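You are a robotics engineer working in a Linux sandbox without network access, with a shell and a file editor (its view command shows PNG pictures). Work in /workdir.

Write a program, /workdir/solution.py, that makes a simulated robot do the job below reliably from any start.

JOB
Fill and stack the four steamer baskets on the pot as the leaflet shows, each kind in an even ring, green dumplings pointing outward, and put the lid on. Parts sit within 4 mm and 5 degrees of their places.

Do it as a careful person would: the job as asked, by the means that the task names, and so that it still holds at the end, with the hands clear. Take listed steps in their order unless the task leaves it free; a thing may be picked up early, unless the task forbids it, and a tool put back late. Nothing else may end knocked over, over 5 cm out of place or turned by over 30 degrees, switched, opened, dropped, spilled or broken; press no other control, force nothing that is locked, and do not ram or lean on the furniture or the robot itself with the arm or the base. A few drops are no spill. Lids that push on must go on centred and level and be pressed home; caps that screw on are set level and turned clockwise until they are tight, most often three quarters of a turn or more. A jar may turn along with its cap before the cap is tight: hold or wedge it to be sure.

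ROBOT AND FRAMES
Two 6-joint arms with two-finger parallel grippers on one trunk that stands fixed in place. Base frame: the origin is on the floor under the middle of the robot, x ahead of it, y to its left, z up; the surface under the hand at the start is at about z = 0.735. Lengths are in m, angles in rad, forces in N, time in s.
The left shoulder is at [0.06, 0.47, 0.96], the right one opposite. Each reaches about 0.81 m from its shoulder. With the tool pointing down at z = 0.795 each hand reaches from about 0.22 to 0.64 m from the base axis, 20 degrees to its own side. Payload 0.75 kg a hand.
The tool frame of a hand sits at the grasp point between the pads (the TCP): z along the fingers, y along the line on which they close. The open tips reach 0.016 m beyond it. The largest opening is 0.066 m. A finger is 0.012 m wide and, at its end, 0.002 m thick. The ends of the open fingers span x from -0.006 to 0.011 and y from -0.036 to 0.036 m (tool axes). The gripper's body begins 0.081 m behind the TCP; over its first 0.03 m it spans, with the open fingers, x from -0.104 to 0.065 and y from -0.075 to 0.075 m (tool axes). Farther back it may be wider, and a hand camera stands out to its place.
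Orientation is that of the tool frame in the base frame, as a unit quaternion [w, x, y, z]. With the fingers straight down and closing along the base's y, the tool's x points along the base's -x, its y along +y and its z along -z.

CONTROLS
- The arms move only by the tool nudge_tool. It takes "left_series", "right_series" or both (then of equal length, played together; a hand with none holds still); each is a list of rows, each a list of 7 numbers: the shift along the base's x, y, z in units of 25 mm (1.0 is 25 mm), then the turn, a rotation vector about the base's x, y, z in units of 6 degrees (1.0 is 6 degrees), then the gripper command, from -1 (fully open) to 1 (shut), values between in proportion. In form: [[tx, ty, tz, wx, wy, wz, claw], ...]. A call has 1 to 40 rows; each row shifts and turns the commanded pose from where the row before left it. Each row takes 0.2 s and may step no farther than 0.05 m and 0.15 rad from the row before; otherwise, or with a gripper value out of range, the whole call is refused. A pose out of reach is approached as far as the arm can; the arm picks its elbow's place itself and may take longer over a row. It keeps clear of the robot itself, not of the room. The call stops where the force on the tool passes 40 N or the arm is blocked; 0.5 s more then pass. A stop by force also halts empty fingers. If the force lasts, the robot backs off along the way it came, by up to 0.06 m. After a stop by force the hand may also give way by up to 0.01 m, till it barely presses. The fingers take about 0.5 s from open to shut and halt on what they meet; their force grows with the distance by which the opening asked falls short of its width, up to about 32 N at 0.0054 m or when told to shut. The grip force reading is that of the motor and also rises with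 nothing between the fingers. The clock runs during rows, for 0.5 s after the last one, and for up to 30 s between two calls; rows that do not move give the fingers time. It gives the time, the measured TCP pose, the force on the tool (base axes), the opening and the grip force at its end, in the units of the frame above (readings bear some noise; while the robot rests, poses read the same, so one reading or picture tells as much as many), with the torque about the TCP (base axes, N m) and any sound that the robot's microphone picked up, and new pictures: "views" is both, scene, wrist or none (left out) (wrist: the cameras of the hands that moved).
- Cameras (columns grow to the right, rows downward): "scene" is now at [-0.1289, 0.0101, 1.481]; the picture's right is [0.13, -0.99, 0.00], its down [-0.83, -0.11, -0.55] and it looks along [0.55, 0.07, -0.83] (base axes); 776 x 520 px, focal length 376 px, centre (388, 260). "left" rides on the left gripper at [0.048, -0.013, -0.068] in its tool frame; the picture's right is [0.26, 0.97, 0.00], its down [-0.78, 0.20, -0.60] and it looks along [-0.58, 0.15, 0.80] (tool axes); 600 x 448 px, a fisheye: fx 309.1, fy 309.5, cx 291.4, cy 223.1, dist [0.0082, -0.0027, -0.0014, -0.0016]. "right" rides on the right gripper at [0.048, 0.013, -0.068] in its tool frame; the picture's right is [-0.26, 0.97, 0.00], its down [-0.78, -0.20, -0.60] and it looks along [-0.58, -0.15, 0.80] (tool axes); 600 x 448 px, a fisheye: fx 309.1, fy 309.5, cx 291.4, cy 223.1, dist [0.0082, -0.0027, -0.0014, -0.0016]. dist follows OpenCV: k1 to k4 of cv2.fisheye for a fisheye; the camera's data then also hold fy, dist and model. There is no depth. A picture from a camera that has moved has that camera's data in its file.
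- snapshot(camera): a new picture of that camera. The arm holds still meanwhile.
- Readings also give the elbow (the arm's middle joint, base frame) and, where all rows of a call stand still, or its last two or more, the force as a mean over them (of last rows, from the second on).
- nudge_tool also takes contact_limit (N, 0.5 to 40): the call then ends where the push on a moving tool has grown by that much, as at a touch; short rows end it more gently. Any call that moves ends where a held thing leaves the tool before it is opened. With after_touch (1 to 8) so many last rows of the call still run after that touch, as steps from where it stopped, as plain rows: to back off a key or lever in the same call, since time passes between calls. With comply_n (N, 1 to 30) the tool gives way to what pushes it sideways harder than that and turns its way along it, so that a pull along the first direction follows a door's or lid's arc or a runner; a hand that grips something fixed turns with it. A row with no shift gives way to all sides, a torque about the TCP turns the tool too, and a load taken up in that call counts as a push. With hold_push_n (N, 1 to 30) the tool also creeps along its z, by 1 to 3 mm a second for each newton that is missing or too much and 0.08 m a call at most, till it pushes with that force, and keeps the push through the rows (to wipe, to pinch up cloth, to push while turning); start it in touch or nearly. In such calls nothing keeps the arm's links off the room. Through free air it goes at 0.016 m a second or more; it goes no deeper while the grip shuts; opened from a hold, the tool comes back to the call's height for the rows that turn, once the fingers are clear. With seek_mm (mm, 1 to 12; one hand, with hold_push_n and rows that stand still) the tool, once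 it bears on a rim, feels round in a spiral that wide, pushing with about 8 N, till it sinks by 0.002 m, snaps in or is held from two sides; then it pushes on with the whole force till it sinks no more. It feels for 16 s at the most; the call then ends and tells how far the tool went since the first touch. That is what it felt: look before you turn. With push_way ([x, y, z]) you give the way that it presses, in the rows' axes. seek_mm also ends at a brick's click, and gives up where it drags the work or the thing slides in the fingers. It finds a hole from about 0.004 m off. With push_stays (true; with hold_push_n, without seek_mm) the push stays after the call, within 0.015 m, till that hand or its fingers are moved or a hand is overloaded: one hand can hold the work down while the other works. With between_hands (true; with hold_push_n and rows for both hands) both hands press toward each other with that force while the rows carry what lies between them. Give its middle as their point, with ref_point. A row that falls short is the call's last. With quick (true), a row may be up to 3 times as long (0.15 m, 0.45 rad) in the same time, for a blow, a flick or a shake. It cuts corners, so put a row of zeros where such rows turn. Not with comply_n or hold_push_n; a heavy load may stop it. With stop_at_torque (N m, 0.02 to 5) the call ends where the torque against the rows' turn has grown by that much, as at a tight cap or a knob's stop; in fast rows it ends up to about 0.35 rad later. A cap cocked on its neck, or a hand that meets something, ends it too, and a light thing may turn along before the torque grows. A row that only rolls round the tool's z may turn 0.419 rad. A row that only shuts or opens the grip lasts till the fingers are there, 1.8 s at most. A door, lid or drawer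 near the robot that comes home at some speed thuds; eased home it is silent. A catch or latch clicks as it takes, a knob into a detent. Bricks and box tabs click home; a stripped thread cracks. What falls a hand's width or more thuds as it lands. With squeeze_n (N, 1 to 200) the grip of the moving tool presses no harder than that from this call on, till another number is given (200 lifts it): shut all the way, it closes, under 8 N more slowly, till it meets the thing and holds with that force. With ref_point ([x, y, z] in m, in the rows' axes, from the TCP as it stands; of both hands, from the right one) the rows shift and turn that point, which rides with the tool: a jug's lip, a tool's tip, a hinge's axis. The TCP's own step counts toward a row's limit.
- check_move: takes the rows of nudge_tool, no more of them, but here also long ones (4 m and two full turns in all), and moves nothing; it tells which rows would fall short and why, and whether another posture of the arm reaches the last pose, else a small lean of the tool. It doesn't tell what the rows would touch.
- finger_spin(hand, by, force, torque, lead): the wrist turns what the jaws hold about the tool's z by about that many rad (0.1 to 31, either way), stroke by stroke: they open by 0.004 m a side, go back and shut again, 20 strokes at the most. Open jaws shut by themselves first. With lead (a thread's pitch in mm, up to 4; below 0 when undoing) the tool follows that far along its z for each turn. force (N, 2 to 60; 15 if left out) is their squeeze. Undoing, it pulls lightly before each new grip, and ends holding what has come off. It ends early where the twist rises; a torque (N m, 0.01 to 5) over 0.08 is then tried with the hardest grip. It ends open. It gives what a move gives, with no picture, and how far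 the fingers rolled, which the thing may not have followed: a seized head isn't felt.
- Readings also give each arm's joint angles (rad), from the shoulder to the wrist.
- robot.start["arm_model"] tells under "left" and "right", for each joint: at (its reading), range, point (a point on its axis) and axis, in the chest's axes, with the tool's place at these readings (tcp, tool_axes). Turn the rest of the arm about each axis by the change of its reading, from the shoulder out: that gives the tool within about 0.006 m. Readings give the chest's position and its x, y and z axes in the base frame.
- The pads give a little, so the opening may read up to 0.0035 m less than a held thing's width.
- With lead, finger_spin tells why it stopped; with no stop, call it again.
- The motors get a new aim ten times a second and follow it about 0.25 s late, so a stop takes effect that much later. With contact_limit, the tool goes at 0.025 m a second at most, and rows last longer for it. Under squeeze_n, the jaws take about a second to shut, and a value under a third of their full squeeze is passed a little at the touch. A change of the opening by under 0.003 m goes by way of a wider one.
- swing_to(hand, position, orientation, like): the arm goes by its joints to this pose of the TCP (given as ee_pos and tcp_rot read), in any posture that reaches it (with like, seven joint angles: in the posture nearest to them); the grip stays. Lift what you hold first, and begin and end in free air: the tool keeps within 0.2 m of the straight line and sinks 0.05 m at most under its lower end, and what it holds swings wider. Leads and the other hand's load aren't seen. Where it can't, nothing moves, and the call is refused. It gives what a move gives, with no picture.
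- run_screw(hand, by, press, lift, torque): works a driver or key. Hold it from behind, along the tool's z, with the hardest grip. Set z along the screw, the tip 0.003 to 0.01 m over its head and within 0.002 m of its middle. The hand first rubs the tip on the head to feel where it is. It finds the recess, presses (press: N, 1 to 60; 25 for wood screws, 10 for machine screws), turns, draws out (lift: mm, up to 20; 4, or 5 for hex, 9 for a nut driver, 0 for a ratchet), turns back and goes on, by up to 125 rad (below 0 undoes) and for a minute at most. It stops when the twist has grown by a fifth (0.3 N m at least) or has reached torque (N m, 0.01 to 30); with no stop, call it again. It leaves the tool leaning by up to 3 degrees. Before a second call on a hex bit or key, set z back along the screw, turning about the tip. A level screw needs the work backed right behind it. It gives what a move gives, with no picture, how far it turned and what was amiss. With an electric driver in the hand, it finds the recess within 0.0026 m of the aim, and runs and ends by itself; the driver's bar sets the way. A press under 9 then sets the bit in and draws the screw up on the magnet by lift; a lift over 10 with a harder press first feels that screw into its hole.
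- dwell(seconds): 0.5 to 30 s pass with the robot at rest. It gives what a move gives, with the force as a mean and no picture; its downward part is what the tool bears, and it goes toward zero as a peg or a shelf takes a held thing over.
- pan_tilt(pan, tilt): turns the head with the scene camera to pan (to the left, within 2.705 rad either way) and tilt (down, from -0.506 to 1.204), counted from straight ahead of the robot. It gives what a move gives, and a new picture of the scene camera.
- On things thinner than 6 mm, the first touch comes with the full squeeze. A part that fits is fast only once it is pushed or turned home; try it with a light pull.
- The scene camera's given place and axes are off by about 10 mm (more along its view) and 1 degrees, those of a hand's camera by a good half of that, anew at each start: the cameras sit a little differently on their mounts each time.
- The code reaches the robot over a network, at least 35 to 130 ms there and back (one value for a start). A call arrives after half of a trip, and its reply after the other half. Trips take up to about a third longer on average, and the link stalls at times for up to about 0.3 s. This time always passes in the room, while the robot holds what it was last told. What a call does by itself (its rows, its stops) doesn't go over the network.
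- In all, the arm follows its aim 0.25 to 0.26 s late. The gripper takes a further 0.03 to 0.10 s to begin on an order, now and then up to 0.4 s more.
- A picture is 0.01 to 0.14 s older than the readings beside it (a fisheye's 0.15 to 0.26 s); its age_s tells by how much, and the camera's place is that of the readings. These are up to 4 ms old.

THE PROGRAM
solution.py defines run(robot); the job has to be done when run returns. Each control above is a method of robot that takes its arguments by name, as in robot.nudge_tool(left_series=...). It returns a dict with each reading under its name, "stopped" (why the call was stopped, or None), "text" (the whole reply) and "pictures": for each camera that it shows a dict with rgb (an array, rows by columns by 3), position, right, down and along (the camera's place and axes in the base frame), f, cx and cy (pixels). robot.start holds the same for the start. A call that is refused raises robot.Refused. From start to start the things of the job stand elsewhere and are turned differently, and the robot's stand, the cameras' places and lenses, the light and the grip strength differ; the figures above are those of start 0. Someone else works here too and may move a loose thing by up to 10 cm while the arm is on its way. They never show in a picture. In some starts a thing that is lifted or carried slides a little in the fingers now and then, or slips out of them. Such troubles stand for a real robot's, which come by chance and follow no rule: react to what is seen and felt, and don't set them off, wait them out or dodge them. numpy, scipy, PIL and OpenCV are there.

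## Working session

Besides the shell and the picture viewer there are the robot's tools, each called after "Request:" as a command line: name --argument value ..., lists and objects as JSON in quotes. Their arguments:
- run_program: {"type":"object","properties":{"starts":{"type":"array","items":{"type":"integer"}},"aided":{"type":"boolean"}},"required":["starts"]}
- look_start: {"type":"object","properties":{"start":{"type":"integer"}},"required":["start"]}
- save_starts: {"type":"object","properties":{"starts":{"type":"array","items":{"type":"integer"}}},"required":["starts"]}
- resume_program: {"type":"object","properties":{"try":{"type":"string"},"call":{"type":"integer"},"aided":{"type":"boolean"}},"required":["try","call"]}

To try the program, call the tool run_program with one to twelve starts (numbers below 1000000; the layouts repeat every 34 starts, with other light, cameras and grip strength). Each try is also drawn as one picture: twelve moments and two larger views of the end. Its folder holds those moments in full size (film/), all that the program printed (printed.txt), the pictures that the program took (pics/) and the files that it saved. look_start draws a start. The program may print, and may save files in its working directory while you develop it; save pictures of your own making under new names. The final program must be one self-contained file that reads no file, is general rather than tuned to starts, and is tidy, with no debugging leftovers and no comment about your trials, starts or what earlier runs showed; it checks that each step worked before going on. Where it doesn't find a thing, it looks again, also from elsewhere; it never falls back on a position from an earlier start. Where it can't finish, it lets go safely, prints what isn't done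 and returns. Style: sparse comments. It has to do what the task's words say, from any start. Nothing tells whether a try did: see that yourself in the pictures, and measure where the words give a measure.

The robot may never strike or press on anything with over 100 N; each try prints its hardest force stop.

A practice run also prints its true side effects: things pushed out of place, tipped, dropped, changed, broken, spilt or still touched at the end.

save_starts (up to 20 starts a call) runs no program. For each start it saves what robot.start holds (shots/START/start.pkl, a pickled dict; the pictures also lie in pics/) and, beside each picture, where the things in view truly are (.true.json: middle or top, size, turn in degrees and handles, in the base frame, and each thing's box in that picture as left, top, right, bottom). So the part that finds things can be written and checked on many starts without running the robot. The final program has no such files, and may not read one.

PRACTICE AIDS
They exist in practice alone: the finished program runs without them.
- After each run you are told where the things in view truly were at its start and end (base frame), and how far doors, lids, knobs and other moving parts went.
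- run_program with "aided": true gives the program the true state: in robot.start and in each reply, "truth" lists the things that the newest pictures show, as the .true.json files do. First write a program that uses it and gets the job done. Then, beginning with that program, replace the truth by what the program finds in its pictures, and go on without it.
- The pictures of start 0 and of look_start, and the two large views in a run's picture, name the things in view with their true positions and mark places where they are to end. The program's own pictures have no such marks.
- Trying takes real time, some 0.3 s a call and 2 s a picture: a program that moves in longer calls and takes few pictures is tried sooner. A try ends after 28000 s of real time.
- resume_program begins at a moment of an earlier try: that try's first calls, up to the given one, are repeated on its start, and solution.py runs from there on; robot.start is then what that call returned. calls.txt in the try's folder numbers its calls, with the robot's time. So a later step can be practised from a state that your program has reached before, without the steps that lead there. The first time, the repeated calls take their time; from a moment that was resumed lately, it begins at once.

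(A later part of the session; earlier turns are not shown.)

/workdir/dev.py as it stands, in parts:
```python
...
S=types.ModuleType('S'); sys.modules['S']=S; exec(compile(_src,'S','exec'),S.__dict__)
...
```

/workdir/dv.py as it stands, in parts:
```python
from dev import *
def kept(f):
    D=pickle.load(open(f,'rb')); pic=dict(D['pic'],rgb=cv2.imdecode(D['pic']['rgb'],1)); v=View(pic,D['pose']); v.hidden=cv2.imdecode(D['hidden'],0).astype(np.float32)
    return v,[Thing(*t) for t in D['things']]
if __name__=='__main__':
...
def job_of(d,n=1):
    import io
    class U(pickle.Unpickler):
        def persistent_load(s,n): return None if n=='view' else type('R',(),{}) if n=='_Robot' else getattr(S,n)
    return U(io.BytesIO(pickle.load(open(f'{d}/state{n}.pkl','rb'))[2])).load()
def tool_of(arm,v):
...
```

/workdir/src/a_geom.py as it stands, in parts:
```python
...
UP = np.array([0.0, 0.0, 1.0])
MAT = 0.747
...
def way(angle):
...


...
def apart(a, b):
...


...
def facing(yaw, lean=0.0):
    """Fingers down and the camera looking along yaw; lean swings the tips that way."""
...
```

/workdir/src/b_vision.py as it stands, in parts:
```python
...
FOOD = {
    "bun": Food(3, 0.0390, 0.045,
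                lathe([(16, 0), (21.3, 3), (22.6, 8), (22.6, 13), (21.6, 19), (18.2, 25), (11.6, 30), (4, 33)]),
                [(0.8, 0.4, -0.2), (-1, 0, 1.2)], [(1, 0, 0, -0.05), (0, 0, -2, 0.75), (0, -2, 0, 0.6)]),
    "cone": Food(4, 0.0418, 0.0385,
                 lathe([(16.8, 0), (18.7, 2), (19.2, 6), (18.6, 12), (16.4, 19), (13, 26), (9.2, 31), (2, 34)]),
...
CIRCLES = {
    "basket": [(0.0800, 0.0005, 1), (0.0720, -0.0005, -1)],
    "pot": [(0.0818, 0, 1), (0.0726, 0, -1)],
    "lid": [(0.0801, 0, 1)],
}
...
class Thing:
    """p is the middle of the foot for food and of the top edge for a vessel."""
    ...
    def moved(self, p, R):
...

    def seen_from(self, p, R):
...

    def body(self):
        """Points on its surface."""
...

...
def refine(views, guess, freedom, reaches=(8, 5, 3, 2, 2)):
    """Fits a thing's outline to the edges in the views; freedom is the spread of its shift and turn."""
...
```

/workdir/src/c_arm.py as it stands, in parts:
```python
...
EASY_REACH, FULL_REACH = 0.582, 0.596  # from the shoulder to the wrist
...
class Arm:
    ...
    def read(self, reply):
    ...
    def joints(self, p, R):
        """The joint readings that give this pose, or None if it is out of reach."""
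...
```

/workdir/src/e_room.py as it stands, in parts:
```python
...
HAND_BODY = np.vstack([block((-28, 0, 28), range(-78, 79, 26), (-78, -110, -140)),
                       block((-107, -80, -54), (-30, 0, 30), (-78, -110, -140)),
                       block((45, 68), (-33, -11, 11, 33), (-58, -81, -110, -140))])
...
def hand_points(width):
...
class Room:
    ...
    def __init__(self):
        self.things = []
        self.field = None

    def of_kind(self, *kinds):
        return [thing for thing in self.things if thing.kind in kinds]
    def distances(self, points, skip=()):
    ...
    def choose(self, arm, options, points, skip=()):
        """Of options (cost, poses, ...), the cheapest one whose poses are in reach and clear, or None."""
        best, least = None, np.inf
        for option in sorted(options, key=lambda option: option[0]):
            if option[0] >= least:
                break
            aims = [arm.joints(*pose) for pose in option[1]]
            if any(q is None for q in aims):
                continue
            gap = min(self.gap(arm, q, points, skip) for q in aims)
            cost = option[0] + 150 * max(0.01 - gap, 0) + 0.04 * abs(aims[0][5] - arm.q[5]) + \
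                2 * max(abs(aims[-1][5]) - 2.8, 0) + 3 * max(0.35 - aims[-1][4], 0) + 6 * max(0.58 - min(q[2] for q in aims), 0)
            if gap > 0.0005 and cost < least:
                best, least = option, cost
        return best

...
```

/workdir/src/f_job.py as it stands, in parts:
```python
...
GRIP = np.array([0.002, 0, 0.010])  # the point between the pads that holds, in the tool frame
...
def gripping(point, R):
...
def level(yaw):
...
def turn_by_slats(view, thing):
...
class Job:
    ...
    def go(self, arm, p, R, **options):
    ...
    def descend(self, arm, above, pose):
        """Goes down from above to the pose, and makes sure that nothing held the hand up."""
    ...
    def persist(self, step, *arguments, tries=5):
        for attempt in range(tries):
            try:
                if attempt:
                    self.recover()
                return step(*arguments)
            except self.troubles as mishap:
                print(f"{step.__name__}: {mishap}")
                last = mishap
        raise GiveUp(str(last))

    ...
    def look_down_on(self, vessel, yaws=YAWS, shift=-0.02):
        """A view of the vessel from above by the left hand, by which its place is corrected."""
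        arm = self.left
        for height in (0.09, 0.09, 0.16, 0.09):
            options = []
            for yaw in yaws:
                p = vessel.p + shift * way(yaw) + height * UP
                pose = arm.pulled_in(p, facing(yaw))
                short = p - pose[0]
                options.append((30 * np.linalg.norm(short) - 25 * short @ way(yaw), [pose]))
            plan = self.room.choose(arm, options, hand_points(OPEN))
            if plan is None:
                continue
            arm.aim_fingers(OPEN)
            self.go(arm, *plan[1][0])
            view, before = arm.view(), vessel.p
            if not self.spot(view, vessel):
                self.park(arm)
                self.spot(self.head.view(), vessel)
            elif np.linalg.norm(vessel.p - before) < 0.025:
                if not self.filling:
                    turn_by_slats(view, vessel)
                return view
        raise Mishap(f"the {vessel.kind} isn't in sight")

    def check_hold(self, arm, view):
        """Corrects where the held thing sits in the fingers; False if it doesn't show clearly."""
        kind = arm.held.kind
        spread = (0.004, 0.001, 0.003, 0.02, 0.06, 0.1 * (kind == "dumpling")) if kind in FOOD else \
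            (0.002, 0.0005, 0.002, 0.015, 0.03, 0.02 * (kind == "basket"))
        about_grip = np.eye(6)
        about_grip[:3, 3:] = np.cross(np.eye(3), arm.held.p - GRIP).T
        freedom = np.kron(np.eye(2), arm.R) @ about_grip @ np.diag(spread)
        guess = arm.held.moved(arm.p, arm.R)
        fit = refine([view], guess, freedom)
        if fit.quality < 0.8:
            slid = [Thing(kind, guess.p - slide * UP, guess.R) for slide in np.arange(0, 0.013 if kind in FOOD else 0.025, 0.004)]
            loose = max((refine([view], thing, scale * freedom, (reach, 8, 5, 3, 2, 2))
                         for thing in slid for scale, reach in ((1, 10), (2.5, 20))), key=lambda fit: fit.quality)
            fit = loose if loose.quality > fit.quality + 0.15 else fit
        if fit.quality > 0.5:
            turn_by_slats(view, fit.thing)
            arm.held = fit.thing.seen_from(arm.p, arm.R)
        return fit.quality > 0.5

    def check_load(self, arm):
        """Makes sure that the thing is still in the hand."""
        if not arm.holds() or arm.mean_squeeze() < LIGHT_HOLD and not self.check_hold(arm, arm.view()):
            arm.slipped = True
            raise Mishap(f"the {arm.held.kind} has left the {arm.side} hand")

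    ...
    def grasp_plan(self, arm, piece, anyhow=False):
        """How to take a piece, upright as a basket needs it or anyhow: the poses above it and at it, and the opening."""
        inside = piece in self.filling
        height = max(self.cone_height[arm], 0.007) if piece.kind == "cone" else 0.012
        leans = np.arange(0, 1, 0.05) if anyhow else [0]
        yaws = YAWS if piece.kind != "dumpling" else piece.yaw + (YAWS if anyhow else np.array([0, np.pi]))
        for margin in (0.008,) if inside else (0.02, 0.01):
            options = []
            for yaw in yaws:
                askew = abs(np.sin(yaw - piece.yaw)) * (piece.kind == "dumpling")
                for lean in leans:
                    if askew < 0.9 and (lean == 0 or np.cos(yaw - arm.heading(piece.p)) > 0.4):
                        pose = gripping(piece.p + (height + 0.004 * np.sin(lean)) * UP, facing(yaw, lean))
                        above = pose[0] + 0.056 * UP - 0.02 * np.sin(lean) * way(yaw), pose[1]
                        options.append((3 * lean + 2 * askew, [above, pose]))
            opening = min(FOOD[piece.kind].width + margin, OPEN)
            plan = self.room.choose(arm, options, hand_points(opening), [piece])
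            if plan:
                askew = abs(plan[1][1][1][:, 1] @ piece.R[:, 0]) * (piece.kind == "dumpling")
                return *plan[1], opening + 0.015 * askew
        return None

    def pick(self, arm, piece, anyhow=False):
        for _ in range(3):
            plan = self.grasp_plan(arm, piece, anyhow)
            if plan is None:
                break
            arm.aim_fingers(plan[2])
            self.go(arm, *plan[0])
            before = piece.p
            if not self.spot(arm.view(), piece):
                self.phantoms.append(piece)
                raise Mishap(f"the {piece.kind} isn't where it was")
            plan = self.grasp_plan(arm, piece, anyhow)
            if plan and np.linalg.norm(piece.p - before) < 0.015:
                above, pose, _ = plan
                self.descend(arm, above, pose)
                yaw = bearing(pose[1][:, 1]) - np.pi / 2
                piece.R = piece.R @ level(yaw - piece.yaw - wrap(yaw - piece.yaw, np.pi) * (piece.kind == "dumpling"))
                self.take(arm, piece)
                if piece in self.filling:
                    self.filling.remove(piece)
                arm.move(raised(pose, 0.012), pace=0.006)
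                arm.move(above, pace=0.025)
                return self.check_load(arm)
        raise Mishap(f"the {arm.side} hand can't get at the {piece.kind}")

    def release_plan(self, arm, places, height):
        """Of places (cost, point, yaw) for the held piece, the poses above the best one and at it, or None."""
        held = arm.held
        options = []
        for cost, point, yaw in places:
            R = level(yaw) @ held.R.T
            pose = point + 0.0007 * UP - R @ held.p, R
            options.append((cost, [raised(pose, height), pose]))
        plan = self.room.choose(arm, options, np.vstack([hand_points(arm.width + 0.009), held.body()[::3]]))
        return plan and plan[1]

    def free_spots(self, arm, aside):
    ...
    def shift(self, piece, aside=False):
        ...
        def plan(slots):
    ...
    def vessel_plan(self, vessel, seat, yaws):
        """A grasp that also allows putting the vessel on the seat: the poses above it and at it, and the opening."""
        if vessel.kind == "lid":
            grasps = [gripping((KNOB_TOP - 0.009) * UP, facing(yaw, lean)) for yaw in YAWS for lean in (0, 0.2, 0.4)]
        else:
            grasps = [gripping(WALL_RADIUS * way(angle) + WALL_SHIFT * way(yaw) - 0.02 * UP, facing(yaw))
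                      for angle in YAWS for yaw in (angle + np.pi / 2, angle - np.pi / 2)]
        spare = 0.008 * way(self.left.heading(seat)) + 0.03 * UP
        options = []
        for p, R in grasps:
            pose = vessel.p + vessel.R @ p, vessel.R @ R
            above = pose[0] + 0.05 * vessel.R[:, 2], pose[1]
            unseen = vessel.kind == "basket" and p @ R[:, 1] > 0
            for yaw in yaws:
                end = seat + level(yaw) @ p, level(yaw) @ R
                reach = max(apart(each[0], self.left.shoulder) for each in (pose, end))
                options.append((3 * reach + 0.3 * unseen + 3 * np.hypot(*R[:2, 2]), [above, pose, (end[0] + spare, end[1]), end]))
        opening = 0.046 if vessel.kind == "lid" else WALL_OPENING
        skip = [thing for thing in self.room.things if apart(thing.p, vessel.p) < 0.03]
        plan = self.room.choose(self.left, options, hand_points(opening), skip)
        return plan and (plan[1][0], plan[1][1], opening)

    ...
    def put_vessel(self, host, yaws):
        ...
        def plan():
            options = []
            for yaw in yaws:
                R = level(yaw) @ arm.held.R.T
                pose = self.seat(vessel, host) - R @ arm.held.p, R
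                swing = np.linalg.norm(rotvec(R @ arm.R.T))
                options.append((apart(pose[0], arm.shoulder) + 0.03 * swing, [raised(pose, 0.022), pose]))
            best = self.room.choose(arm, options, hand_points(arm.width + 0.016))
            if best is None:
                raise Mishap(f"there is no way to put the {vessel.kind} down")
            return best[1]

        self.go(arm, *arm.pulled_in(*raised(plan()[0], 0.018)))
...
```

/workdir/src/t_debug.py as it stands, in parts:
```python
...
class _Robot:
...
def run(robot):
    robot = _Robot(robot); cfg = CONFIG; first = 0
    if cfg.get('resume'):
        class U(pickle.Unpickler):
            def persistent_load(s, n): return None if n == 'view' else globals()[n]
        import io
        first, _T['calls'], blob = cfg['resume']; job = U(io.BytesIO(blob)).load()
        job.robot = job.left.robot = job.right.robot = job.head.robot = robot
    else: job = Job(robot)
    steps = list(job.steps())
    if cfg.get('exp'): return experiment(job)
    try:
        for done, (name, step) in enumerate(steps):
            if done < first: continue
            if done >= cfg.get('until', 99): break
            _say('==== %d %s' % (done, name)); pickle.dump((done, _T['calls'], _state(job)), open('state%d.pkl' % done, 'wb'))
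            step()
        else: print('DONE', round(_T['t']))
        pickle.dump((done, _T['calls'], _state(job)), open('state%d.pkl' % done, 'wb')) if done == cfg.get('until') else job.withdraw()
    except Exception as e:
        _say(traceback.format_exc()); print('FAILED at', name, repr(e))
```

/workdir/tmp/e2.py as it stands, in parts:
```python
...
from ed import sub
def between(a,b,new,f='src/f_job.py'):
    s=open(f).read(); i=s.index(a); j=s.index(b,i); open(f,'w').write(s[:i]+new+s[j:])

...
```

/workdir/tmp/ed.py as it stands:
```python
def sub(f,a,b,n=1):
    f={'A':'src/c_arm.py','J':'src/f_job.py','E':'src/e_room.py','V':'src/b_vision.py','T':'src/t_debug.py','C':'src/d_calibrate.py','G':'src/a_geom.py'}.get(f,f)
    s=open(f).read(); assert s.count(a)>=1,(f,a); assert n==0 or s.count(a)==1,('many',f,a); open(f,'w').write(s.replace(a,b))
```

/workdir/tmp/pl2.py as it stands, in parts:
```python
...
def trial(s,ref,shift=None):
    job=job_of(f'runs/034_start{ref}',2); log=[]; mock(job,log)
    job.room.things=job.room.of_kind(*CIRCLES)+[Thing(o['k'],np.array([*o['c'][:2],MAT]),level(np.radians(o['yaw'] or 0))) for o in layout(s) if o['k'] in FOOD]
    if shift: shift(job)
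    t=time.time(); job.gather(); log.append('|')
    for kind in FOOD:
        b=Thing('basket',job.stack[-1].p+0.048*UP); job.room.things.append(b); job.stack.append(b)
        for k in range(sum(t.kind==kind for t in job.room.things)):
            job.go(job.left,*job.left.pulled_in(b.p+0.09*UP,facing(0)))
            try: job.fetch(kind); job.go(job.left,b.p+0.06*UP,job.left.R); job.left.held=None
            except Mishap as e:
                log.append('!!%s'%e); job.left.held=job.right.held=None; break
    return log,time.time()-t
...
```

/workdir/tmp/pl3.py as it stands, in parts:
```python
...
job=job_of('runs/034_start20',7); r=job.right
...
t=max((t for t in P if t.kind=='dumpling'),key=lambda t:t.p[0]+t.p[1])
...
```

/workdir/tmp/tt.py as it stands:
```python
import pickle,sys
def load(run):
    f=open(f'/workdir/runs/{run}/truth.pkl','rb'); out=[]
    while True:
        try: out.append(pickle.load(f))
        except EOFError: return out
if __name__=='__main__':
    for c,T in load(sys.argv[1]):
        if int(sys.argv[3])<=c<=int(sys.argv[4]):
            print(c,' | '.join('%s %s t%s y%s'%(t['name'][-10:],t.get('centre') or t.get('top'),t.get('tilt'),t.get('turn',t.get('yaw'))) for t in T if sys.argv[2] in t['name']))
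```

```bash
cd /workdir; cat >> tmp/pl3.py <<'EOF'
yaw=t.yaw
for lean in np.arange(0.75,1.2,0.05):
    pose=gripping(t.p+(0.012+0.004*np.sin(lean))*UP,facing(yaw,lean)); above=pose[0]+0.056*UP-0.02*np.sin(lean)*way(yaw),pose[1]
    W=[np.linalg.norm(p-0.2*R[:,2]-r.shoulder-r.errors[6:9]) for p,R in (pose,above)]
    Q=[r.joints(*x) for x in (pose,above)]
    H=hand_points(0.047); pts=pose[0]+H@pose[1].T; d=job.room.distances(pts,[t])
    print(round(lean,2),np.round(W,3),[None if q is None else q.round(2) for q in Q],d.min().round(4),H[d.argmin()],'cam',(pts[:len(HAND_BODY),2]-MAT).min().round(4))
print(r.limits)
EOF
python3 tmp/pl3.py | tail -n 17
```

```text
left heading -39.46174618333765 dist 0.7340923038357948 askew 0.9886965896989524
None None
0.75 [0.601 0.585] [None, array([ 0.68,  1.11,  0.69,  0.05,  0.62, -0.  ])] 0.0131 [ 0.0075 -0.0235  0.018 ] cam 0.0194
0.8 [0.594 0.577] [None, array([ 0.68,  1.07,  0.8 ,  0.06,  0.5 , -0.02])] 0.0133 [ 0.0075 -0.0235  0.018 ] cam 0.0149
0.85 [0.587 0.569] [None, array([ 0.68,  1.04,  0.88,  0.09,  0.4 , -0.04])] 0.0135 [ 0.0075 -0.0235  0.018 ] cam 0.0103
0.9 [0.581 0.562] [None, array([ 0.68,  1.02,  0.95,  0.13,  0.3 , -0.08])] 0.0137 [ 0.068 -0.033 -0.058] cam 0.0057
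0.95 [0.576 0.555] [None, array([ 0.68,  1.01,  1.01,  0.2 ,  0.21, -0.16])] 0.0091 [ 0.068 -0.033 -0.058] cam 0.0011
1.0 [0.571 0.549] [None, None] 0.0045 [ 0.068 -0.033 -0.058] cam -0.0035
1.05 [0.567 0.543] [None, None] 0.0 [ 0.068 -0.033 -0.058] cam -0.008
1.1 [0.564 0.539] [None, None] -0.0045 [ 0.068 -0.033 -0.058] cam -0.0125
1.15 [0.561 0.534] [None, None] -0.0089 [ 0.068 -0.033 -0.058] cam -0.0169
[[-3.0543  3.0543]
 [-1.8151  1.2217]
 [ 0.0349  3.1067]
 [-3.0543  3.0543]
 [-1.8326  2.1991]
 [-3.0543  3.0543]]
```

```bash
cd /workdir; sed -i 's/^yaw=t.yaw/yaw=t.yaw; r.limits=r.limits+[-0.3,0.3]/' tmp/pl3.py; python3 tmp/pl3.py | tail -n 15 | head -6; python3 - <<'EOF'
import sys; sys.path.insert(0,'/workdir')
from dv import *
job=job_of('runs/034_start20',7); print(job.right.errors.round(4))
EOF
```

```text
0.75 [0.601 0.585] [None, array([ 0.68,  1.11,  0.69,  0.05,  0.62, -0.  ])] 0.0131 [ 0.0075 -0.0235  0.018 ] cam 0.0194
0.8 [0.594 0.577] [array([ 0.68,  1.28,  0.57,  0.06,  0.52, -0.01]), array([ 0.68,  1.07,  0.8 ,  0.06,  0.5 , -0.02])] 0.0133 [ 0.0075 -0.0235  0.018 ] cam 0.0149
0.85 [0.587 0.569] [array([ 0.68,  1.24,  0.67,  0.08,  0.41, -0.04]), array([ 0.68,  1.04,  0.88,  0.09,  0.4 , -0.04])] 0.0135 [ 0.0075 -0.0235  0.018 ] cam 0.0103
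0.9 [0.581 0.562] [array([ 0.68,  1.21,  0.75,  0.12,  0.3 , -0.08]), array([ 0.68,  1.02,  0.95,  0.13,  0.3 , -0.08])] 0.0137 [ 0.068 -0.033 -0.058] cam 0.0057
0.95 [0.576 0.555] [array([ 0.68,  1.2 ,  0.81,  0.19,  0.21, -0.15]), array([ 0.68,  1.01,  1.01,  0.2 ,  0.21, -0.16])] 0.0091 [ 0.068 -0.033 -0.058] cam 0.0011
1.0 [0.571 0.549] [None, None] 0.0045 [ 0.068 -0.033 -0.058] cam -0.0035
[ 0.0071 -0.0007  0.0007  0.0093 -0.0246 -0.0768 -0.0012 -0.0016  0.0016  0.0017  0.0004 -0.0002  0.0005 -0.0007 -0.0021]
```

```bash
cd /workdir; cat > tmp/e3.py <<'EOF'
import sys; sys.path.insert(0,'tmp')
from ed import sub
sub('A','inside = (q > self.limits[:, 0] + 0.06) & (q < self.limits[:, 1] - 0.06)','inside = (q > self.limits[:, 0] + MARGINS) & (q < self.limits[:, 1] - MARGINS)')
sub('A','''EASY_REACH,''','''MARGINS = np.array([0.06, 0.02, 0.06, 0.06, 0.06, 0.06])  # from the ends of the joints' ranges
EASY_REACH,''') if 0 else None
sub('A','''SAG = np.array([0, -0.012, -0.010, 0, 0, 0])
''','''SAG = np.array([0, -0.012, -0.010, 0, 0, 0])
MARGINS = np.array([0.06, 0.02, 0.06, 0.06, 0.06, 0.06])  # from the ends of the joints' ranges
''')
sub('J','''        leans = np.arange(0, 1, 0.05) if anyhow else [0]
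''','''        stretches = [(lean, short) for lean in np.arange(0, 1 if anyhow else 0.01, 0.05) for short in (0, 0.004, 0.008)
                     if not short or lean > 0.7 and short < {"cone": 0, "dumpling": 0.01}.get(piece.kind, 0.005)]
''')
sub('J','''                for lean in leans:
''','''                for lean, short in stretches:
''')
sub('J','''pose = gripping(piece.p + (height + 0.004 * np.sin(lean)) * UP, facing(yaw, lean))''','''pose = gripping(piece.p + (height + 0.004 * np.sin(lean)) * UP - short * way(yaw), facing(yaw, lean))''')
sub('J','''options.append((3 * lean + 2 * askew, [above, pose]))''','''options.append((3 * lean + 2 * askew + 200 * short, [above, pose]))''')
sub('E','''            cost = option[0] + 150 * max(0.01 - gap, 0) + 0.04 * abs(aims[0][5] - arm.q[5]) + \\
                2 * max(abs(aims[-1][5]) - 2.8, 0) + 3 * max(0.35 - aims[-1][4], 0) + 6 * max(0.58 - min(q[2] for q in aims), 0)
''','''            strain = 2 * max(abs(aims[-1][5]) - 2.8, 0) + 3 * max(0.35 - aims[-1][4], 0) + \\
                max(6 * max(0.58 - q[2], 0) + 40 * max(q[1] - 1.16, 0) for q in aims)
            cost = option[0] + 150 * max(0.01 - gap, 0) + 0.04 * abs(aims[0][5] - arm.q[5]) + strain
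''')
EOF
python3 tmp/e3.py; cat >> tmp/pl2.py <<'EOF'
EOF
python3 - <<'EOF'
import re
s=open('/workdir/tmp/pl2.py').read()
s=s.replace("    if shift: shift(job)","""    if ref==s:
        job.room.things=job.room.of_kind(*CIRCLES)
        for n in range(2,11):
            try: o=job_of(f'runs/034_start{s}',n)
            except Exception: break
            for t in o.room.of_kind(*FOOD):
                if t not in o.filling and t.p[0]<0.78 and all(apart(t.p,u.p)>0.02 for u in job.room.things) and sum(u.kind==t.kind for u in job.room.things)<FOOD[t.kind].count: job.room.things.append(t)
        if s==32 and sum(u.kind=='purse' for u in job.room.things)<4: job.room.things.append(Thing('purse',np.array([0.673,0.158,MAT])))""")
open('/workdir/tmp/pl2.py','w').write(s)
EOF
python3 tmp/pl2.py 20 32 24 27
```

```text
20 | l:b(359,37)/0.00 r:b(347,-220)/0.00 l:b(379,0)/0.00 r:b(390,-142)/0.00 l:b(379,0)/0.00 r:c(468,19)/0.25 l:c(399,29)/0.00 r:c(467,-61)/0.00 l:c(399,0)/0.00 r:c(469,-141)/0.00 l:c(399,0)/0.00 r:c(471,-222)/0.00 l:c(399,0)/0.00 r:d(352,-86)/0.00 l:d(399,0)/0.00 r:d(547,19)/0.61 l:d(399,69)/0.00 r:d(561,-158)/0.00 l:d(399,0)/0.00 l:d(626,3)/0.81 l:d(399,150)/0.00 r:p(570,-71)/0.30 l:p(399,39)/0.00 r:p(560,-249)/0.00 l:p(399,0)/0.00 r:p(653,-113)/0.56 l:p(399,70)/0.00 r:p(659,-59)/0.78 l:p(399,99)/0.00 13s
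32 l:p(679,148)/0.56 | l:b(342,-40)/0.00 r:b(297,-125)/0.00 l:b(339,0)/0.00 r:b(340,-200)/0.00 l:b(339,0)/0.00 r:c(420,-121)/0.00 l:c(339,0)/0.00 r:c(419,-201)/0.00 l:c(339,0)/0.00 r:c(417,-281)/0.00 l:c(339,0)/0.00 r:c(608,-150)/0.25 l:c(349,29)/0.00 r:d(433,-19)/0.00 l:d(349,0)/0.00 r:d(492,-124)/0.00 l:d(349,0)/0.00 r:d(525,-257)/0.00 l:d(349,0)/0.00 r:d(609,-312)/0.00 l:d(349,0)/0.00 r:p(429,69)/0.34 l:p(349,39)/0.00 r:p(340,-273)/0.00 l:p(349,0)/0.00 r:p(485,-180)/0.00 l:p(349,0)/0.00 r:p(482,-314)/0.00 l:p(349,0)/0.00 13s
24 | r:b(351,-205)/0.00 l:b(359,-20)/0.00 r:b(352,-286)/0.00 l:b(359,-20)/0.00 r:b(527,-384)/0.00 l:b(359,-20)/0.00 r:c(427,-123)/0.00 l:c(359,-20)/0.00 r:c(429,-203)/0.00 l:c(359,-20)/0.00 r:c(430,-283)/0.00 l:c(359,-20)/0.00 r:c(433,-365)/0.00 l:c(359,-20)/0.00 r:d(300,-348)/0.00 l:d(359,-20)/0.00 r:d(501,-113)/0.00 l:d(359,-20)/0.00 r:d(510,-203)/0.00 l:d(359,-20)/0.00 r:d(524,-301)/0.00 l:d(359,-20)/0.00 r:p(579,-122)/0.20 l:p(359,-20)/0.00 r:p(594,-283)/0.00 l:p(359,-20)/0.00 r:p(621,-228)/0.15 l:p(359,-20)/0.00 r:p(629,-374)/0.00 l:p(359,-20)/0.00 12s
27 | l:b(322,-27)/0.00 r:b(334,-95)/0.00 l:b(339,39)/0.00 r:b(334,-175)/0.00 l:b(339,39)/0.00 r:c(412,-13)/0.00 l:c(339,0)/0.00 r:c(413,-94)/0.00 l:c(339,0)/0.00 r:c(413,-174)/0.00 l:c(339,0)/0.00 r:c(412,-254)/0.00 l:c(339,0)/0.00 r:d(343,-242)/0.00 l:d(339,0)/0.00 r:d(478,-25)/0.15 l:d(339,19)/0.00 r:d(492,-94)/0.00 l:d(339,0)/0.00 r:d(497,-209)/0.00 l:d(339,0)/0.00 r:p(588,-107)/0.30 l:p(339,29)/0.00 r:p(599,-42)/0.52 l:p(339,59)/0.00 r:p(550,-271)/0.00 l:p(339,0)/0.00 r:p(608,-240)/0.05 l:p(339,9)/0.00 11s
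```

```bash
cd /workdir; cat > tmp/e4.py <<'EOF'
import sys; sys.path.insert(0,'tmp')
def between(a,b,new,f='src/f_job.py'):
    s=open(f).read(); i=s.index(a); j=s.index(b,i); open(f,'w').write(s[:i]+new+s[j:])
between('''        guess = arm.held.moved(arm.p, arm.R)
        fit = refine([view], guess, freedom)''','    def check_load','''        guess, grip = arm.held.moved(arm.p, arm.R), arm.p + arm.R @ GRIP
        play = 0.013 if kind in FOOD else 0.025

        def merit(fit):
            slide = guess.p[2] - fit.thing.p[2]
            return fit.quality - 0.15 * (abs(slide) > 0.004) - (np.linalg.norm(fit.thing.p - guess.p) > play + 0.005)

        fit = refine([view], guess, freedom)
        if merit(fit) < 0.8:
            changes = [(slide, 0) for slide in np.arange(0, play, 0.004)] + [(0, -0.08), (0, 0.08)] * (kind == "basket")
            others = [guess.seen_from(grip, np.eye(3)).moved(grip - slide * UP, level(twist)) for slide, twist in changes]
            loose = max((refine([view], other, scale * freedom, (reach, 8, 5, 3, 2, 2))
                         for other in others for scale, reach in ((1, 10), (2.5, 20))), key=merit)
            fit = loose if merit(loose) > merit(fit) + 0.07 else fit
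        clear = fit.quality > 0.5 and merit(fit) > 0
        if clear:
            turn_by_slats(view, fit.thing)
            arm.held = fit.thing.seen_from(arm.p, arm.R)
        return clear

''')
EOF
python3 tmp/e4.py; cat > tmp/ch2.py <<'EOF'
import sys; sys.path.insert(0,'/workdir'); sys.path.insert(0,'/workdir/tmp')
from dv import *
from tt import load
import types,time
O=types.ModuleType('O'); sys.modules['O']=O; exec(''.join(open(f).read() for f in sorted(glob.glob('/workdir/src_bak_0945/[a-s]_*.py'))),O.__dict__)
for s in sys.argv[1:]:
    d=f'/workdir/runs/034_start{s}'; job=job_of(d,1); out=[]; TR=dict(load(d.split('/')[-1])); n=0
    for f in sorted(glob.glob(d+'/dbg/*check_hold.pkl')):
        v,T=kept(f); c=int(f[-19:-15]); n+=1
        arm=min((job.left,job.right),key=lambda a:np.linalg.norm(np.abs(T[0].seen_from(*tool_of(a,v)).p[1]))%0.076 if T[0].kind!='basket' else a is job.right)
        arm.p,arm.R=tool_of(arm,v); h0=T[0].seen_from(arm.p,arm.R); res=[]
        for fn in (O.Job.check_hold,S.Job.check_hold):
            arm.held=h0; ok=fn(job,arm,v); res.append((ok,arm.held.moved(arm.p,arm.R)))
        k=T[0].kind; tr=[t for t in TR.get(c,[]) if k in t['name'] and ('lid' in t['name'])==(k=='lid') and t.get('centre')]
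        tp=[np.array([*t['centre'][:2],t['foot_top_z'][0 if k in FOOD else 1]]) for t in tr]
        tp=min(tp,key=lambda p:np.linalg.norm(p-T[0].p)) if tp else np.full(3,np.nan)
        if res[0][0]!=res[1][0] or np.linalg.norm(res[0][1].p-res[1][1].p)>0.0015 or abs(res[1][1].p[2]-tp[2])>0.004:
            out.append('%d%s true%s old%s%s new%s%s'%(c,k[:2],((tp-T[0].p)*1000).round(),*[x for ok,t in res for x in ('' if ok else 'NO',((t.p-T[0].p)*1000).round().astype(int))]))
    print(s,n,'\n   '.join(['']+out))
EOF
(python3 tmp/ch2.py 3 6 27 1 20 > tmp/o1.txt &  python3 tmp/ch2.py 29 4 11 32 9 24 > tmp/o2.txt; wait); cat tmp/o1.txt tmp/o2.txt
```

```text
3 46 
   45ba true[-5. -2. -0.] old[0 0 0] new[0 1 1]
   614co true[ -9.   2. -56.] old[ -2   5 -53] newNO[0 0 0]
   616co true[ 33. -46. -64.] oldNO[0 0 0] newNO[0 0 0]
   618co true[ 33. -46. -64.] oldNO[0 0 0] newNO[0 0 0]
   673ba true[-9.  2.  1.] old[ -1   2 -12] new[-3  5 -2]
   678ba true[-6.  0. 12.] old[0 1 0] new[0 1 0]
   700ba true[-8.  2.  1.] old[ -1   2 -12] new[ -1   2 -12]
   705ba true[-7.  1. 14.] old[0 0 0] new[0 0 0]
   722ba true[-8.  1.  1.] old[ -2   2 -11] new[-4  5  1]
   727ba true[-6. -0. 13.] old[0 0 0] new[0 0 0]
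   746ba true[-8.  3.  1.] old[ -1   2 -16] new[-3  5 -2]
   751ba true[-7.  1. 19.] old[0 1 0] new[0 1 0]
   925li true[-5. -2. 38.] old[0 2 3] new[0 2 3]
   928li true[-5. -4. 38.] old[ 0 -2 -3] new[ 0 -2 -3]
   1095li true[-5. -3. 37.] old[1 0 0] new[1 0 0]
   1098li true[-5. -3. 36.] old[0 0 0] new[0 0 0]
6 16 
   107ba true[ 1. -4.  6.] old[0 1 0] new[0 1 0]
   184bu true[ 0. -3.  0.] old[1 0 5] new[ 0  0 -1]
   323co true[ -7.  -1. -57.] old[ -4  -1 -55] newNO[0 0 0]
   381co true[  1.   3. -54.] oldNO[0 0 0] newNO[0 0 0]
   445co true[ -2.  -3. -56.] old[ -1  -1 -55] newNO[0 0 0]
   447co true[ -43. -194. -194.] oldNO[0 0 0] newNO[0 0 0]
   449co true[ -43. -195. -194.] oldNO[0 0 0] newNO[0 0 0]
27 35 
   45ba true[ 6. -2.  0.] old[ 1 -1  1] new[0 1 2]
   110ba true[ 4. -3.  2.] old[ 0 -1  1] new[-1 -3  0]
   469co true[  2.  -3. -57.] old[ -3  -3 -54] newNO[0 0 0]
   644co true[  7.  -2. -57.] old[  3  -2 -53] newNO[0 0 0]
   730ba true[ 3.  3. -1.] old[ 0  0 -8] new[-3  4  1]
   735ba true[2. 3. 8.] old[-1  1 -1] new[-1  1 -1]
   956li true[ 5.  0. 36.] old[0 0 0] new[0 0 0]
   959li true[ 5. -0. 37.] old[0 0 0] new[0 0 0]
   977ba true[ 5. -1. -1.] old[0 0 0] new[-6 -7  1]
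   1146li true[ 5. -1. 37.] old[1 0 0] new[1 0 0]
   1149li true[ 4.  1. 37.] old[0 0 0] new[0 0 0]
1 16 
   552co true[-224.  490.   74.] oldNO[0 0 0] newNO[0 0 0]
20 25 
   736ba true[2. 2. 1.] oldNO[0 0 0] new[-1  9  0]
   757ba true[ 3. -1.  6.] old[0 2 1] new[0 2 1]
29 36 
   533co true[ -2.  -3. -58.] old[ -4  -4 -55] newNO[0 0 0]
   737ba true[ -2.  -4. -38.] old[ -1  -5 -36] newNO[0 0 0]
   935li true[-0.  1. 36.] old[ 1 -2 -3] new[ 1 -2 -3]
   938li true[ 0.  3. 42.] old[0 2 3] new[0 2 3]
   1121li true[ 0.  1. 36.] old[0 0 0] new[0 0 0]
   1124li true[-0.  1. 37.] old[0 0 0] new[0 0 0]
4 32 
   844li true[ 2. -2. 37.] old[0 1 1] new[0 1 1]
   847li true[ 2. -3. 36.] old[0 0 0] new[0 0 0]
   1038li true[ 2. -3. 39.] old[0 0 1] new[0 0 1]
   1041li true[ 2. -2. 36.] old[0 0 0] new[0 0 0]
11 34 
   747li true[ 8. -4. 36.] old[0 0 0] new[0 0 0]
   750li true[ 7. -6. 37.] old[0 0 0] new[0 0 0]
   935li true[ 7. -6. 36.] old[0 1 0] new[0 1 0]
   938li true[ 5. -4. 36.] old[0 0 0] new[0 0 0]
32 39 
   44ba true[-8.  6.  1.] old[ 0 -1  1] new[-1  2  2]
   53ba true[-11.  15.   9.] oldNO[0 0 0] new[ 1 -7 -1]
   71ba true[-8.  7.  1.] old[0 1 0] new[-1  3  1]
   74ba true[-8. 10.  1.] old[  4 -13  11] new[  4 -13  11]
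   141ba true[-8.  5. -0.] old[0 0 0] new[-1 -2  0]
   266ba true[-8.  8.  1.] old[-1  0  1] new[1 0 2]
   425co true[  3.   6. -54.] oldNO[0 0 0] newNO[0 0 0]
   475co true[ -3.   6. -56.] oldNO[0 0 0] newNO[0 0 0]
   523co true[ -3.   5. -54.] oldNO[0 0 0] newNO[0 0 0]
   601co true[ -2.   8. -58.] old[  2   2 -55] newNO[0 0 0]
   603co true[ 28. -38. -67.] oldNO[0 0 0] newNO[0 0 0]
   605co true[ 29. -39. -67.] oldNO[0 0 0] newNO[0 0 0]
   939ba true[-10.   7.   1.] old[ 3 -6  5] new[-3  7 -1]
   1097li true[-9.  6. 37.] old[ 0 -1 -3] new[-2  2 -4]
   1100li true[-9.  9. 44.] old[0 1 0] new[ 2 -2  3]
   1121ba true[-10.   6.   1.] old[0 0 0] new[1 2 1]
   1124ba true[-7.  7.  0.] old[0 0 0] new[1 2 1]
9 14 
   108ba true[4. 2. 9.] old[0 0 0] new[0 0 0]
24 21 
   45ba true[-7. -3.  2.] old[ 0  0 -1] new[0 2 1]
   112ba true[-9. -5.  2.] old[ 0 -1 -1] new[-1 -2  0]
   237ba true[-7. -6.  1.] old[ 1 -1  0] new[-1  1  2]
   630ba true[-9. -4.  1.] old[0 0 0] new[1 1 1]
```

```bash
cd /workdir; grep -n -B6 -A8 "c737 *check_hold" runs/034_start29/trace.txt | cut -c1-190; grep -B9 -A9 "c74 *check_hold" runs/034_start32/trace.txt | cut -c1-190; python3 tmp/tt.py 034_start3 basket 690 706 | cut -c1-330; python3 dv.py 034_start3 1.5 700 673
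```

```text
594-  1047 c731     mv l n1 to 557.3 493.2 843.1 err[2.4 -1.3 -1.5] rot0.3 F[8 -1 -2] w28.0 q4,5,6[-0.1 1.2 -1.2] calls1 
595-  1047 c732     fit v732 basket q0.84 s0.73 d[-0.6 -0.0 0.6] t0.3
596-  1050 c734     mv l n2 to 556.6 493.4 793.7 err[-0.7 -0.1 -0.0] rot0.1 F[-7 1 1] w28.0 q4,5,6[-0.1 1.0 -1.2] calls2 
597-  1050 c734     take l basket(626.3 523.7 803.6 y8.9 t0.3)
598-  1051 c735       -> width 6.6 force 33.4
599-  1054 c736     mv l n2 to 556.6 493.4 833.7 err[-0.6 -0.2 -2.4] rot0.6 F[0 0 -4] w0.0 q4,5,6[-0.1 1.1 -1.2] calls1 
600:  1054 c737     check_hold l v737
601-  1054 c737       fit v737 basket q0.39 s0.24 d[0.1 -0.7 2.5] t0.5
602-  1054 c737       -> -4.6 73.2 26.4 rot[-0.5 -0.7 1.2] was -0.2 76.0 -9.9
603-  1054 c737     EXC Mishap('the basket has slid in the fingers')
604-  1054 c737   EXC Mishap('the basket has slid in the fingers')
605-  1054 c737 recover 
606-  1054 c738   !! stopped in row 1 (left hand): the held thing left the tool; the commanded pose is now the measured one | 
607-  1054 c738   EXC Mishap('the left arm was stopped in row 1 (left hand): the held thing left the tool; the commanded pose is now the measured one')
608-  1054 c738 recover 
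   138 c68     take l basket(384.0 309.1 802.4 y-56.5 t0.2)
   140 c69       -> width 7.2 force 33.4
   142 c70     mv l n2 to 311.7 285.5 832.5 err[2.0 0.1 1.4] rot0.3 F[-0 -0 -6] w7.2 q4,5,6[-0.0 0.8 -0.6] calls1 
   142 c71     check_hold l v71
   142 c71       fit v71 basket q0.64 s0.10 d[-0.2 0.7 -0.1] t0.9
   142 c71       -> 0.0 76.0 -10.0 rot[0.1 -0.2 -1.8] was -0.8 76.0 -10.1
   143 c72     sq ask 0.00 w 7.2 f 32.7 z 834.1
   143 c72   put_vessel basket(564.5 299.0 802.5 y20.2 t0.3) ..
   146 c73     mv l n3 to 490.5 281.6 880.1 err[-1.4 -0.2 -4.8] rot0.5 F[-7 3 -1] w7.2 q4,5,6[-0.0 1.2 -0.9] calls1 
   146 c74     check_hold l v74
   146 c74       fit v74 basket q0.75 s0.10 d[-0.1 0.4 0.3] t0.5
   146 c74       -> -13.6 76.5 -21.3 rot[-0.9 8.3 -13.0] was -0.8 76.0 -10.1
   146 c75     fit v75 basket q0.56 s0.44 d[-8.6 2.2 0.0] t0.3
   156 c84     mv l n2 to 488.4 286.5 836.1 err[0.8 -1.0 2.9] rot1.2 F[-3 -3 15] w7.2 q4,5,6[0.1 1.0 -1.0] calls9 4.2 4.2 4.1 3.3 3.4 3.3 2.9 2.9 2.9
   158 c85     mv l n1 to 488.4 286.5 826.1 err[1.2 -1.3 0.4] rot0.8 F[-2 -4 25] w7.2 q4,5,6[0.1 0.9 -1.0] calls1 
   158 c85     let_go l 0.023
   162 c87     mv l n1 to 488.4 286.5 872.1 err[-4.3 19.5 -20.8] rot3.5 F[1 0 -4] w23.2 q4,5,6[0.1 1.1 -1.0] calls1 
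   162 c87   look_down_on basket(565.7 297.3 850.1 y-45.0 t0.8)
   164 c88     mv l n1 to 560.5 316.6 940.1 err[-0.3 -1.8 1.5] rot0.3 F[-9 3 -2] w65.6 q4,5,6[-0.0 1.5 -1.0] calls1 
690 mer basket [0.364, 0.565, 0.774] t0 y123.0 | mer basket [0.372, 0.305, 0.842] t0 y-93.0 | mer basket [0.594, 0.538, 0.774] t0 y14.0 | mer basket [0.373, 0.305, 0.89] t0 y-93.0
691 mer basket [0.364, 0.565, 0.774] t0 y123.0 | mer basket [0.372, 0.305, 0.842] t0 y-93.0 | mer basket [0.594, 0.538, 0.774] t0 y14.0 | mer basket [0.373, 0.305, 0.89] t0 y-93.0
692 mer basket [0.364, 0.565, 0.774] t0 y123.0 | mer basket [0.372, 0.305, 0.842] t0 y-93.0 | mer basket [0.594, 0.538, 0.774] t0 y14.0 | mer basket [0.373, 0.305, 0.89] t0 y-93.0
693 mer basket [0.364, 0.565, 0.774] t0 y123.0 | mer basket [0.372, 0.305, 0.842] t0 y-93.0 | mer basket [0.594, 0.538, 0.774] t0 y14.0 | mer basket [0.373, 0.305, 0.89] t0 y-93.0
694 mer basket [0.364, 0.565, 0.774] t0 y123.0 | mer basket [0.372, 0.305, 0.842] t0 y-93.0 | mer basket [0.594, 0.538, 0.774] t0 y14.0 | mer basket [0.373, 0.305, 0.89] t0 y-93.0
695 mer basket [0.364, 0.565, 0.774] t0 y123.0 | mer basket [0.372, 0.305, 0.842] t0 y-93.0 | mer basket [0.594, 0.538, 0.774] t0 y14.0 | mer basket [0.373, 0.305, 0.89] t0 y-93.0
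696 mer basket [0.364, 0.565, 0.774] t0 y123.0 | mer basket [0.372, 0.305, 0.842] t0 y-93.0 | mer basket [0.594, 0.538, 0.774] t0 y14.0 | mer basket [0.373, 0.305, 0.89] t0 y-93.0
697 mer basket [0.364, 0.565, 0.774] t0 y123.0 | mer basket [0.372, 0.305, 0.842] t0 y-93.0 | mer basket [0.594, 0.538, 0.774] t0 y14.0 | mer basket [0.373, 0.305, 0.89] t0 y-93.0
698 mer basket [0.364, 0.565, 0.774] t0 y123.0 | mer basket [0.372, 0.305, 0.842] t0 y-93.0 | mer basket [0.591, 0.543, 0.775] t0 y19.0 | mer basket [0.373, 0.305, 0.89] t0 y-93.0
699 mer basket [0.364, 0.565, 0.774] t0 y123.0 | mer basket [0.372, 0.305, 0.842] t0 y-93.0 | mer basket [0.591, 0.544, 0.81] t1 y19.0 | mer basket [0.373, 0.305, 0.89] t0 y-93.0
700 mer basket [0.364, 0.565, 0.774] t0 y123.0 | mer basket [0.372, 0.305, 0.842] t0 y-93.0 | mer basket [0.591, 0.544, 0.81] t1 y19.0 | mer basket [0.373, 0.305, 0.89] t0 y-93.0
701 mer basket [0.364, 0.565, 0.774] t0 y123.0 | mer basket [0.372, 0.305, 0.842] t0 y-93.0 | mer basket [0.591, 0.544, 0.81] t1 y19.0 | mer basket [0.373, 0.305, 0.89] t0 y-93.0
702 mer basket [0.364, 0.565, 0.774] t0 y123.0 | mer basket [0.372, 0.305, 0.842] t0 y-93.0 | mer basket [0.591, 0.545, 0.861] t1 y19.0 | mer basket [0.373, 0.305, 0.89] t0 y-93.0
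703 mer basket [0.364, 0.565, 0.774] t0 y123.0 | mer basket [0.372, 0.305, 0.842] t0 y-93.0 | mer basket [0.591, 0.545, 0.861] t1 y19.0 | mer basket [0.373, 0.305, 0.89] t0 y-93.0
704 mer basket [0.364, 0.565, 0.774] t0 y123.0 | mer basket [0.372, 0.305, 0.842] t0 y-93.0 | mer basket [0.592, 0.541, 0.83] t1 y14.0 | mer basket [0.373, 0.305, 0.89] t0 y-93.0
705 mer basket [0.364, 0.565, 0.774] t0 y123.0 | mer basket [0.372, 0.305, 0.842] t0 y-93.0 | mer basket [0.592, 0.541, 0.83] t1 y14.0 | mer basket [0.373, 0.305, 0.89] t0 y-93.0
706 mer basket [0.364, 0.565, 0.774] t0 y123.0 | mer basket [0.372, 0.305, 0.842] t0 y-93.0 | mer basket [0.594, 0.541, 0.795] t1 y14.0 | mer basket [0.373, 0.305, 0.89] t0 y-93.0
```

View /workdir/tmp/a.png

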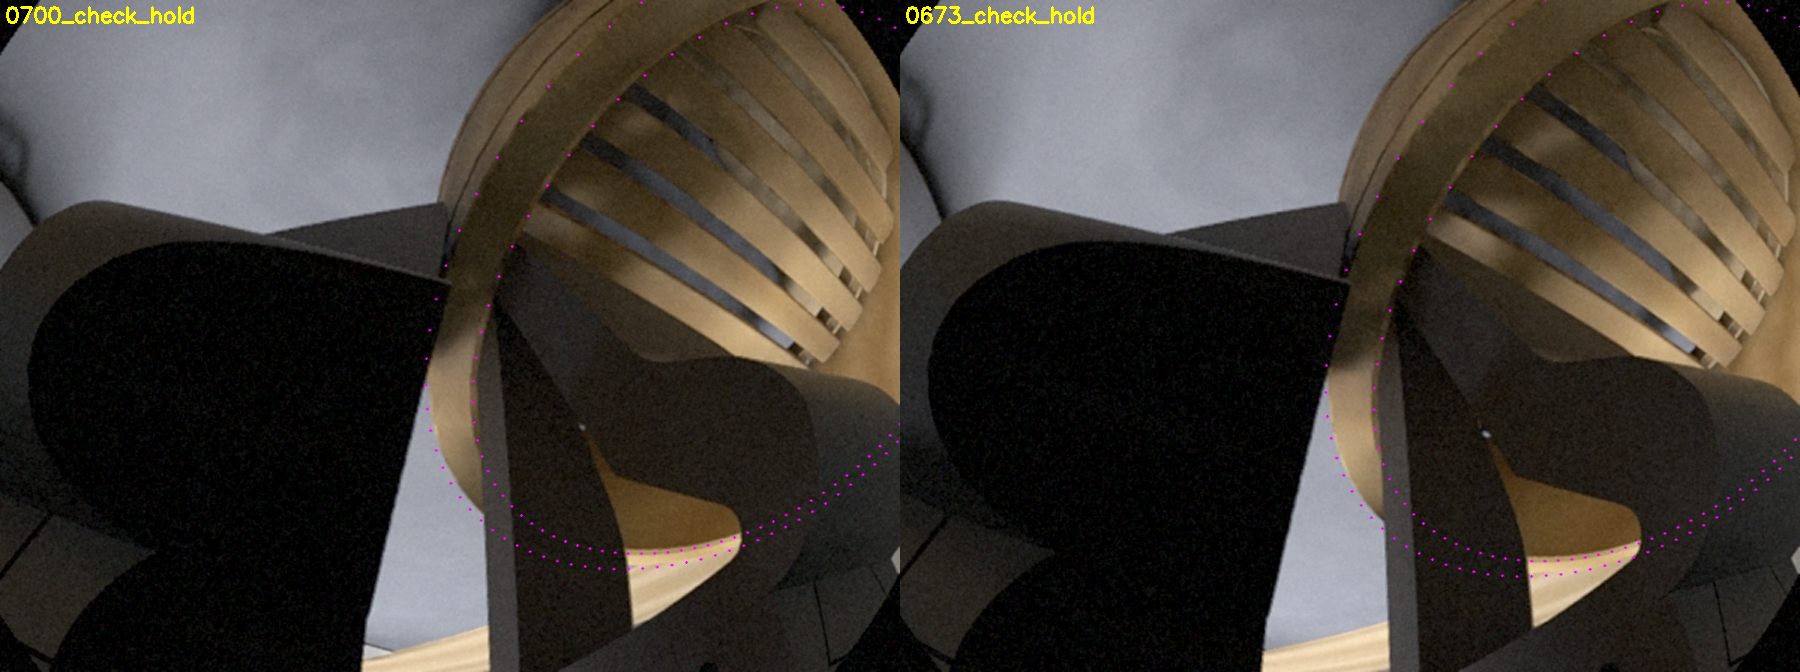

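```bash
cd /workdir; cat > tmp/e5.py <<'EOF'
import sys; sys.path.insert(0,'tmp')
from ed import sub
sub('J','''        if merit(fit) < 0.8:
            changes''','''        if merit(fit) < 0.8 and (kind in FOOD or fit.seen > 0.15):
            changes''')
sub('J','0.3 * unseen','0.7 * unseen')
sub('E','''        self.field = None
''','''        self.field = None
        self.attempt = 0  # later attempts at a step choose more freely, so as not to fail in the same way
''')
sub('E','''        """Of options (cost, poses, ...), the cheapest one whose poses are in reach and clear, or None."""
        best, least = None, np.inf
        for option in sorted(options, key=lambda option: option[0]):
            if option[0] >= least:
                break
            aims = [arm.joints(*pose) for pose in option[1]]
''','''        """Of options (cost, poses), the poses of the cheapest one that is in reach and clear, or None."""
        best, least = None, np.inf
        whims = 0.15 * self.attempt * np.random.default_rng(self.attempt).random(len(options))
        options = [(cost + whim, poses) for whim, (cost, poses) in zip(whims, options)]
        for cost, poses in sorted(options, key=lambda option: option[0]):
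            if cost >= least:
                break
            aims = [arm.joints(*pose) for pose in poses]
''')
sub('E','''            cost = option[0] + 150 *''','''            cost += 150 *''')
sub('E','best, least = option, cost','best, least = poses, cost')
sub('J','''            try:
                if attempt:
''','''            self.room.attempt = attempt
            try:
                if attempt:
''')
sub('J','self.go(arm, *plan[1][0])\n            view, before','self.go(arm, *plan[0])\n            view, before')
sub('J','''                askew = abs(plan[1][1][1][:, 1] @ piece.R[:, 0]) * (piece.kind == "dumpling")
                return *plan[1], opening''','''                askew = abs(plan[1][1][:, 1] @ piece.R[:, 0]) * (piece.kind == "dumpling")
                return *plan, opening''')
sub('J','''        plan = self.room.choose(arm, options, np.vstack([hand_points(arm.width + 0.009), held.body()[::3]]))
        return plan and plan[1]
''','''        return self.room.choose(arm, options, np.vstack([hand_points(arm.width + 0.009), held.body()[::3]]))
''')
sub('J','return plan and (plan[1][0], plan[1][1], opening)','return plan and (plan[0], plan[1], opening)')
sub('J','            return best[1]\n','            return best\n')
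sub('J','''            self.go(arm, *plan[1][0])
            self.descend(arm, *plan[1][:2])''','''            self.go(arm, *plan[0])
            self.descend(arm, *plan[:2])''')
sub('T','''        job.robot = job.left.robot''','''        job.room.attempt = 0
        job.robot = job.left.robot''')
sub('dv.py','''    return U(io.BytesIO(pickle.load(open(f'{d}/state{n}.pkl','rb'))[2])).load()''','''    job=U(io.BytesIO(pickle.load(open(f'{d}/state{n}.pkl','rb'))[2])).load(); job.room.attempt=0; return job''')
EOF
python3 tmp/e5.py; grep -n "choose(" -A4 src/f_job.py | grep -n "plan\|best\|choose"; python3 tmp/pl2.py 20; python3 tmp/pl.py | head -4; grep -n -B3 -A3 "exact_width\|'sq ask" src/t_debug.py | head
```

```text
1:261:            plan = self.room.choose(arm, options, hand_points(OPEN))
2:262-            if plan is None:
5:265-            self.go(arm, *plan[0])
7:329:            plan = self.room.choose(arm, options, hand_points(opening), [piece])
8:330-            if plan:
9:331-                askew = abs(plan[1][1][:, 1] @ piece.R[:, 0]) * (piece.kind == "dumpling")
10:332-                return *plan, opening + 0.015 * askew
13:368:        return self.room.choose(arm, options, np.vstack([hand_points(arm.width + 0.009), held.body()[::3]]))
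16:371-        """Spots on the mat for the held piece, the best first: between the arms, or aside from there."""
19:542:        plan = self.room.choose(self.left, options, hand_points(opening), skip)
20:543-        return plan and (plan[0], plan[1], opening)
25:582:            best = self.room.choose(arm, options, hand_points(arm.width + 0.016))
26:583-            if best is None:
28:585-            return best
31:642:            plan = self.room.choose(arm, options, hand_points(WALL_OPENING), [pot])
32:643-            if plan is None:
35:646-            self.go(arm, *plan[0])
20 | l:b(359,37)/0.00 r:b(347,-220)/0.00 l:b(379,0)/0.00 r:b(390,-142)/0.00 l:b(379,0)/0.00 r:c(468,19)/0.25 l:c(399,29)/0.00 r:c(467,-61)/0.00 l:c(399,0)/0.00 r:c(469,-141)/0.00 l:c(399,0)/0.00 r:c(471,-222)/0.00 l:c(399,0)/0.00 r:d(352,-86)/0.00 l:d(399,0)/0.00 r:d(547,19)/0.61 l:d(399,69)/0.00 r:d(561,-158)/0.00 l:d(399,0)/0.00 l:d(626,3)/0.81 l:d(399,150)/0.00 r:p(570,-71)/0.30 l:p(399,39)/0.00 r:p(560,-249)/0.00 l:p(399,0)/0.00 r:p(653,-113)/0.56 l:p(399,70)/0.00 r:p(659,-59)/0.78 l:p(399,99)/0.00 13s
16 host (555,206) 0.0 0.561 0.01 0.3
16 host (633,434) 0.0 0.574 0.01 0.7
16 host (340,462) 0.17 0.281 0.01 1.8
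3 pot (378,306) bask ['(367,567)'] spot (518,466) 0.459 0.0 0.8
72-Arm.move = _mv
73-_ms = Arm.mean_squeeze
74-def _msq(self, *a):
75:    r = _ms(self, *a); _say('sq ask %.2f w %.1f f %.1f z %.1f' % (self.opening * 1000, self.width * 1000, r, self.p[2] * 1000)); return r
76-Arm.mean_squeeze = _msq
77-def _state(job):
78-    import io
```

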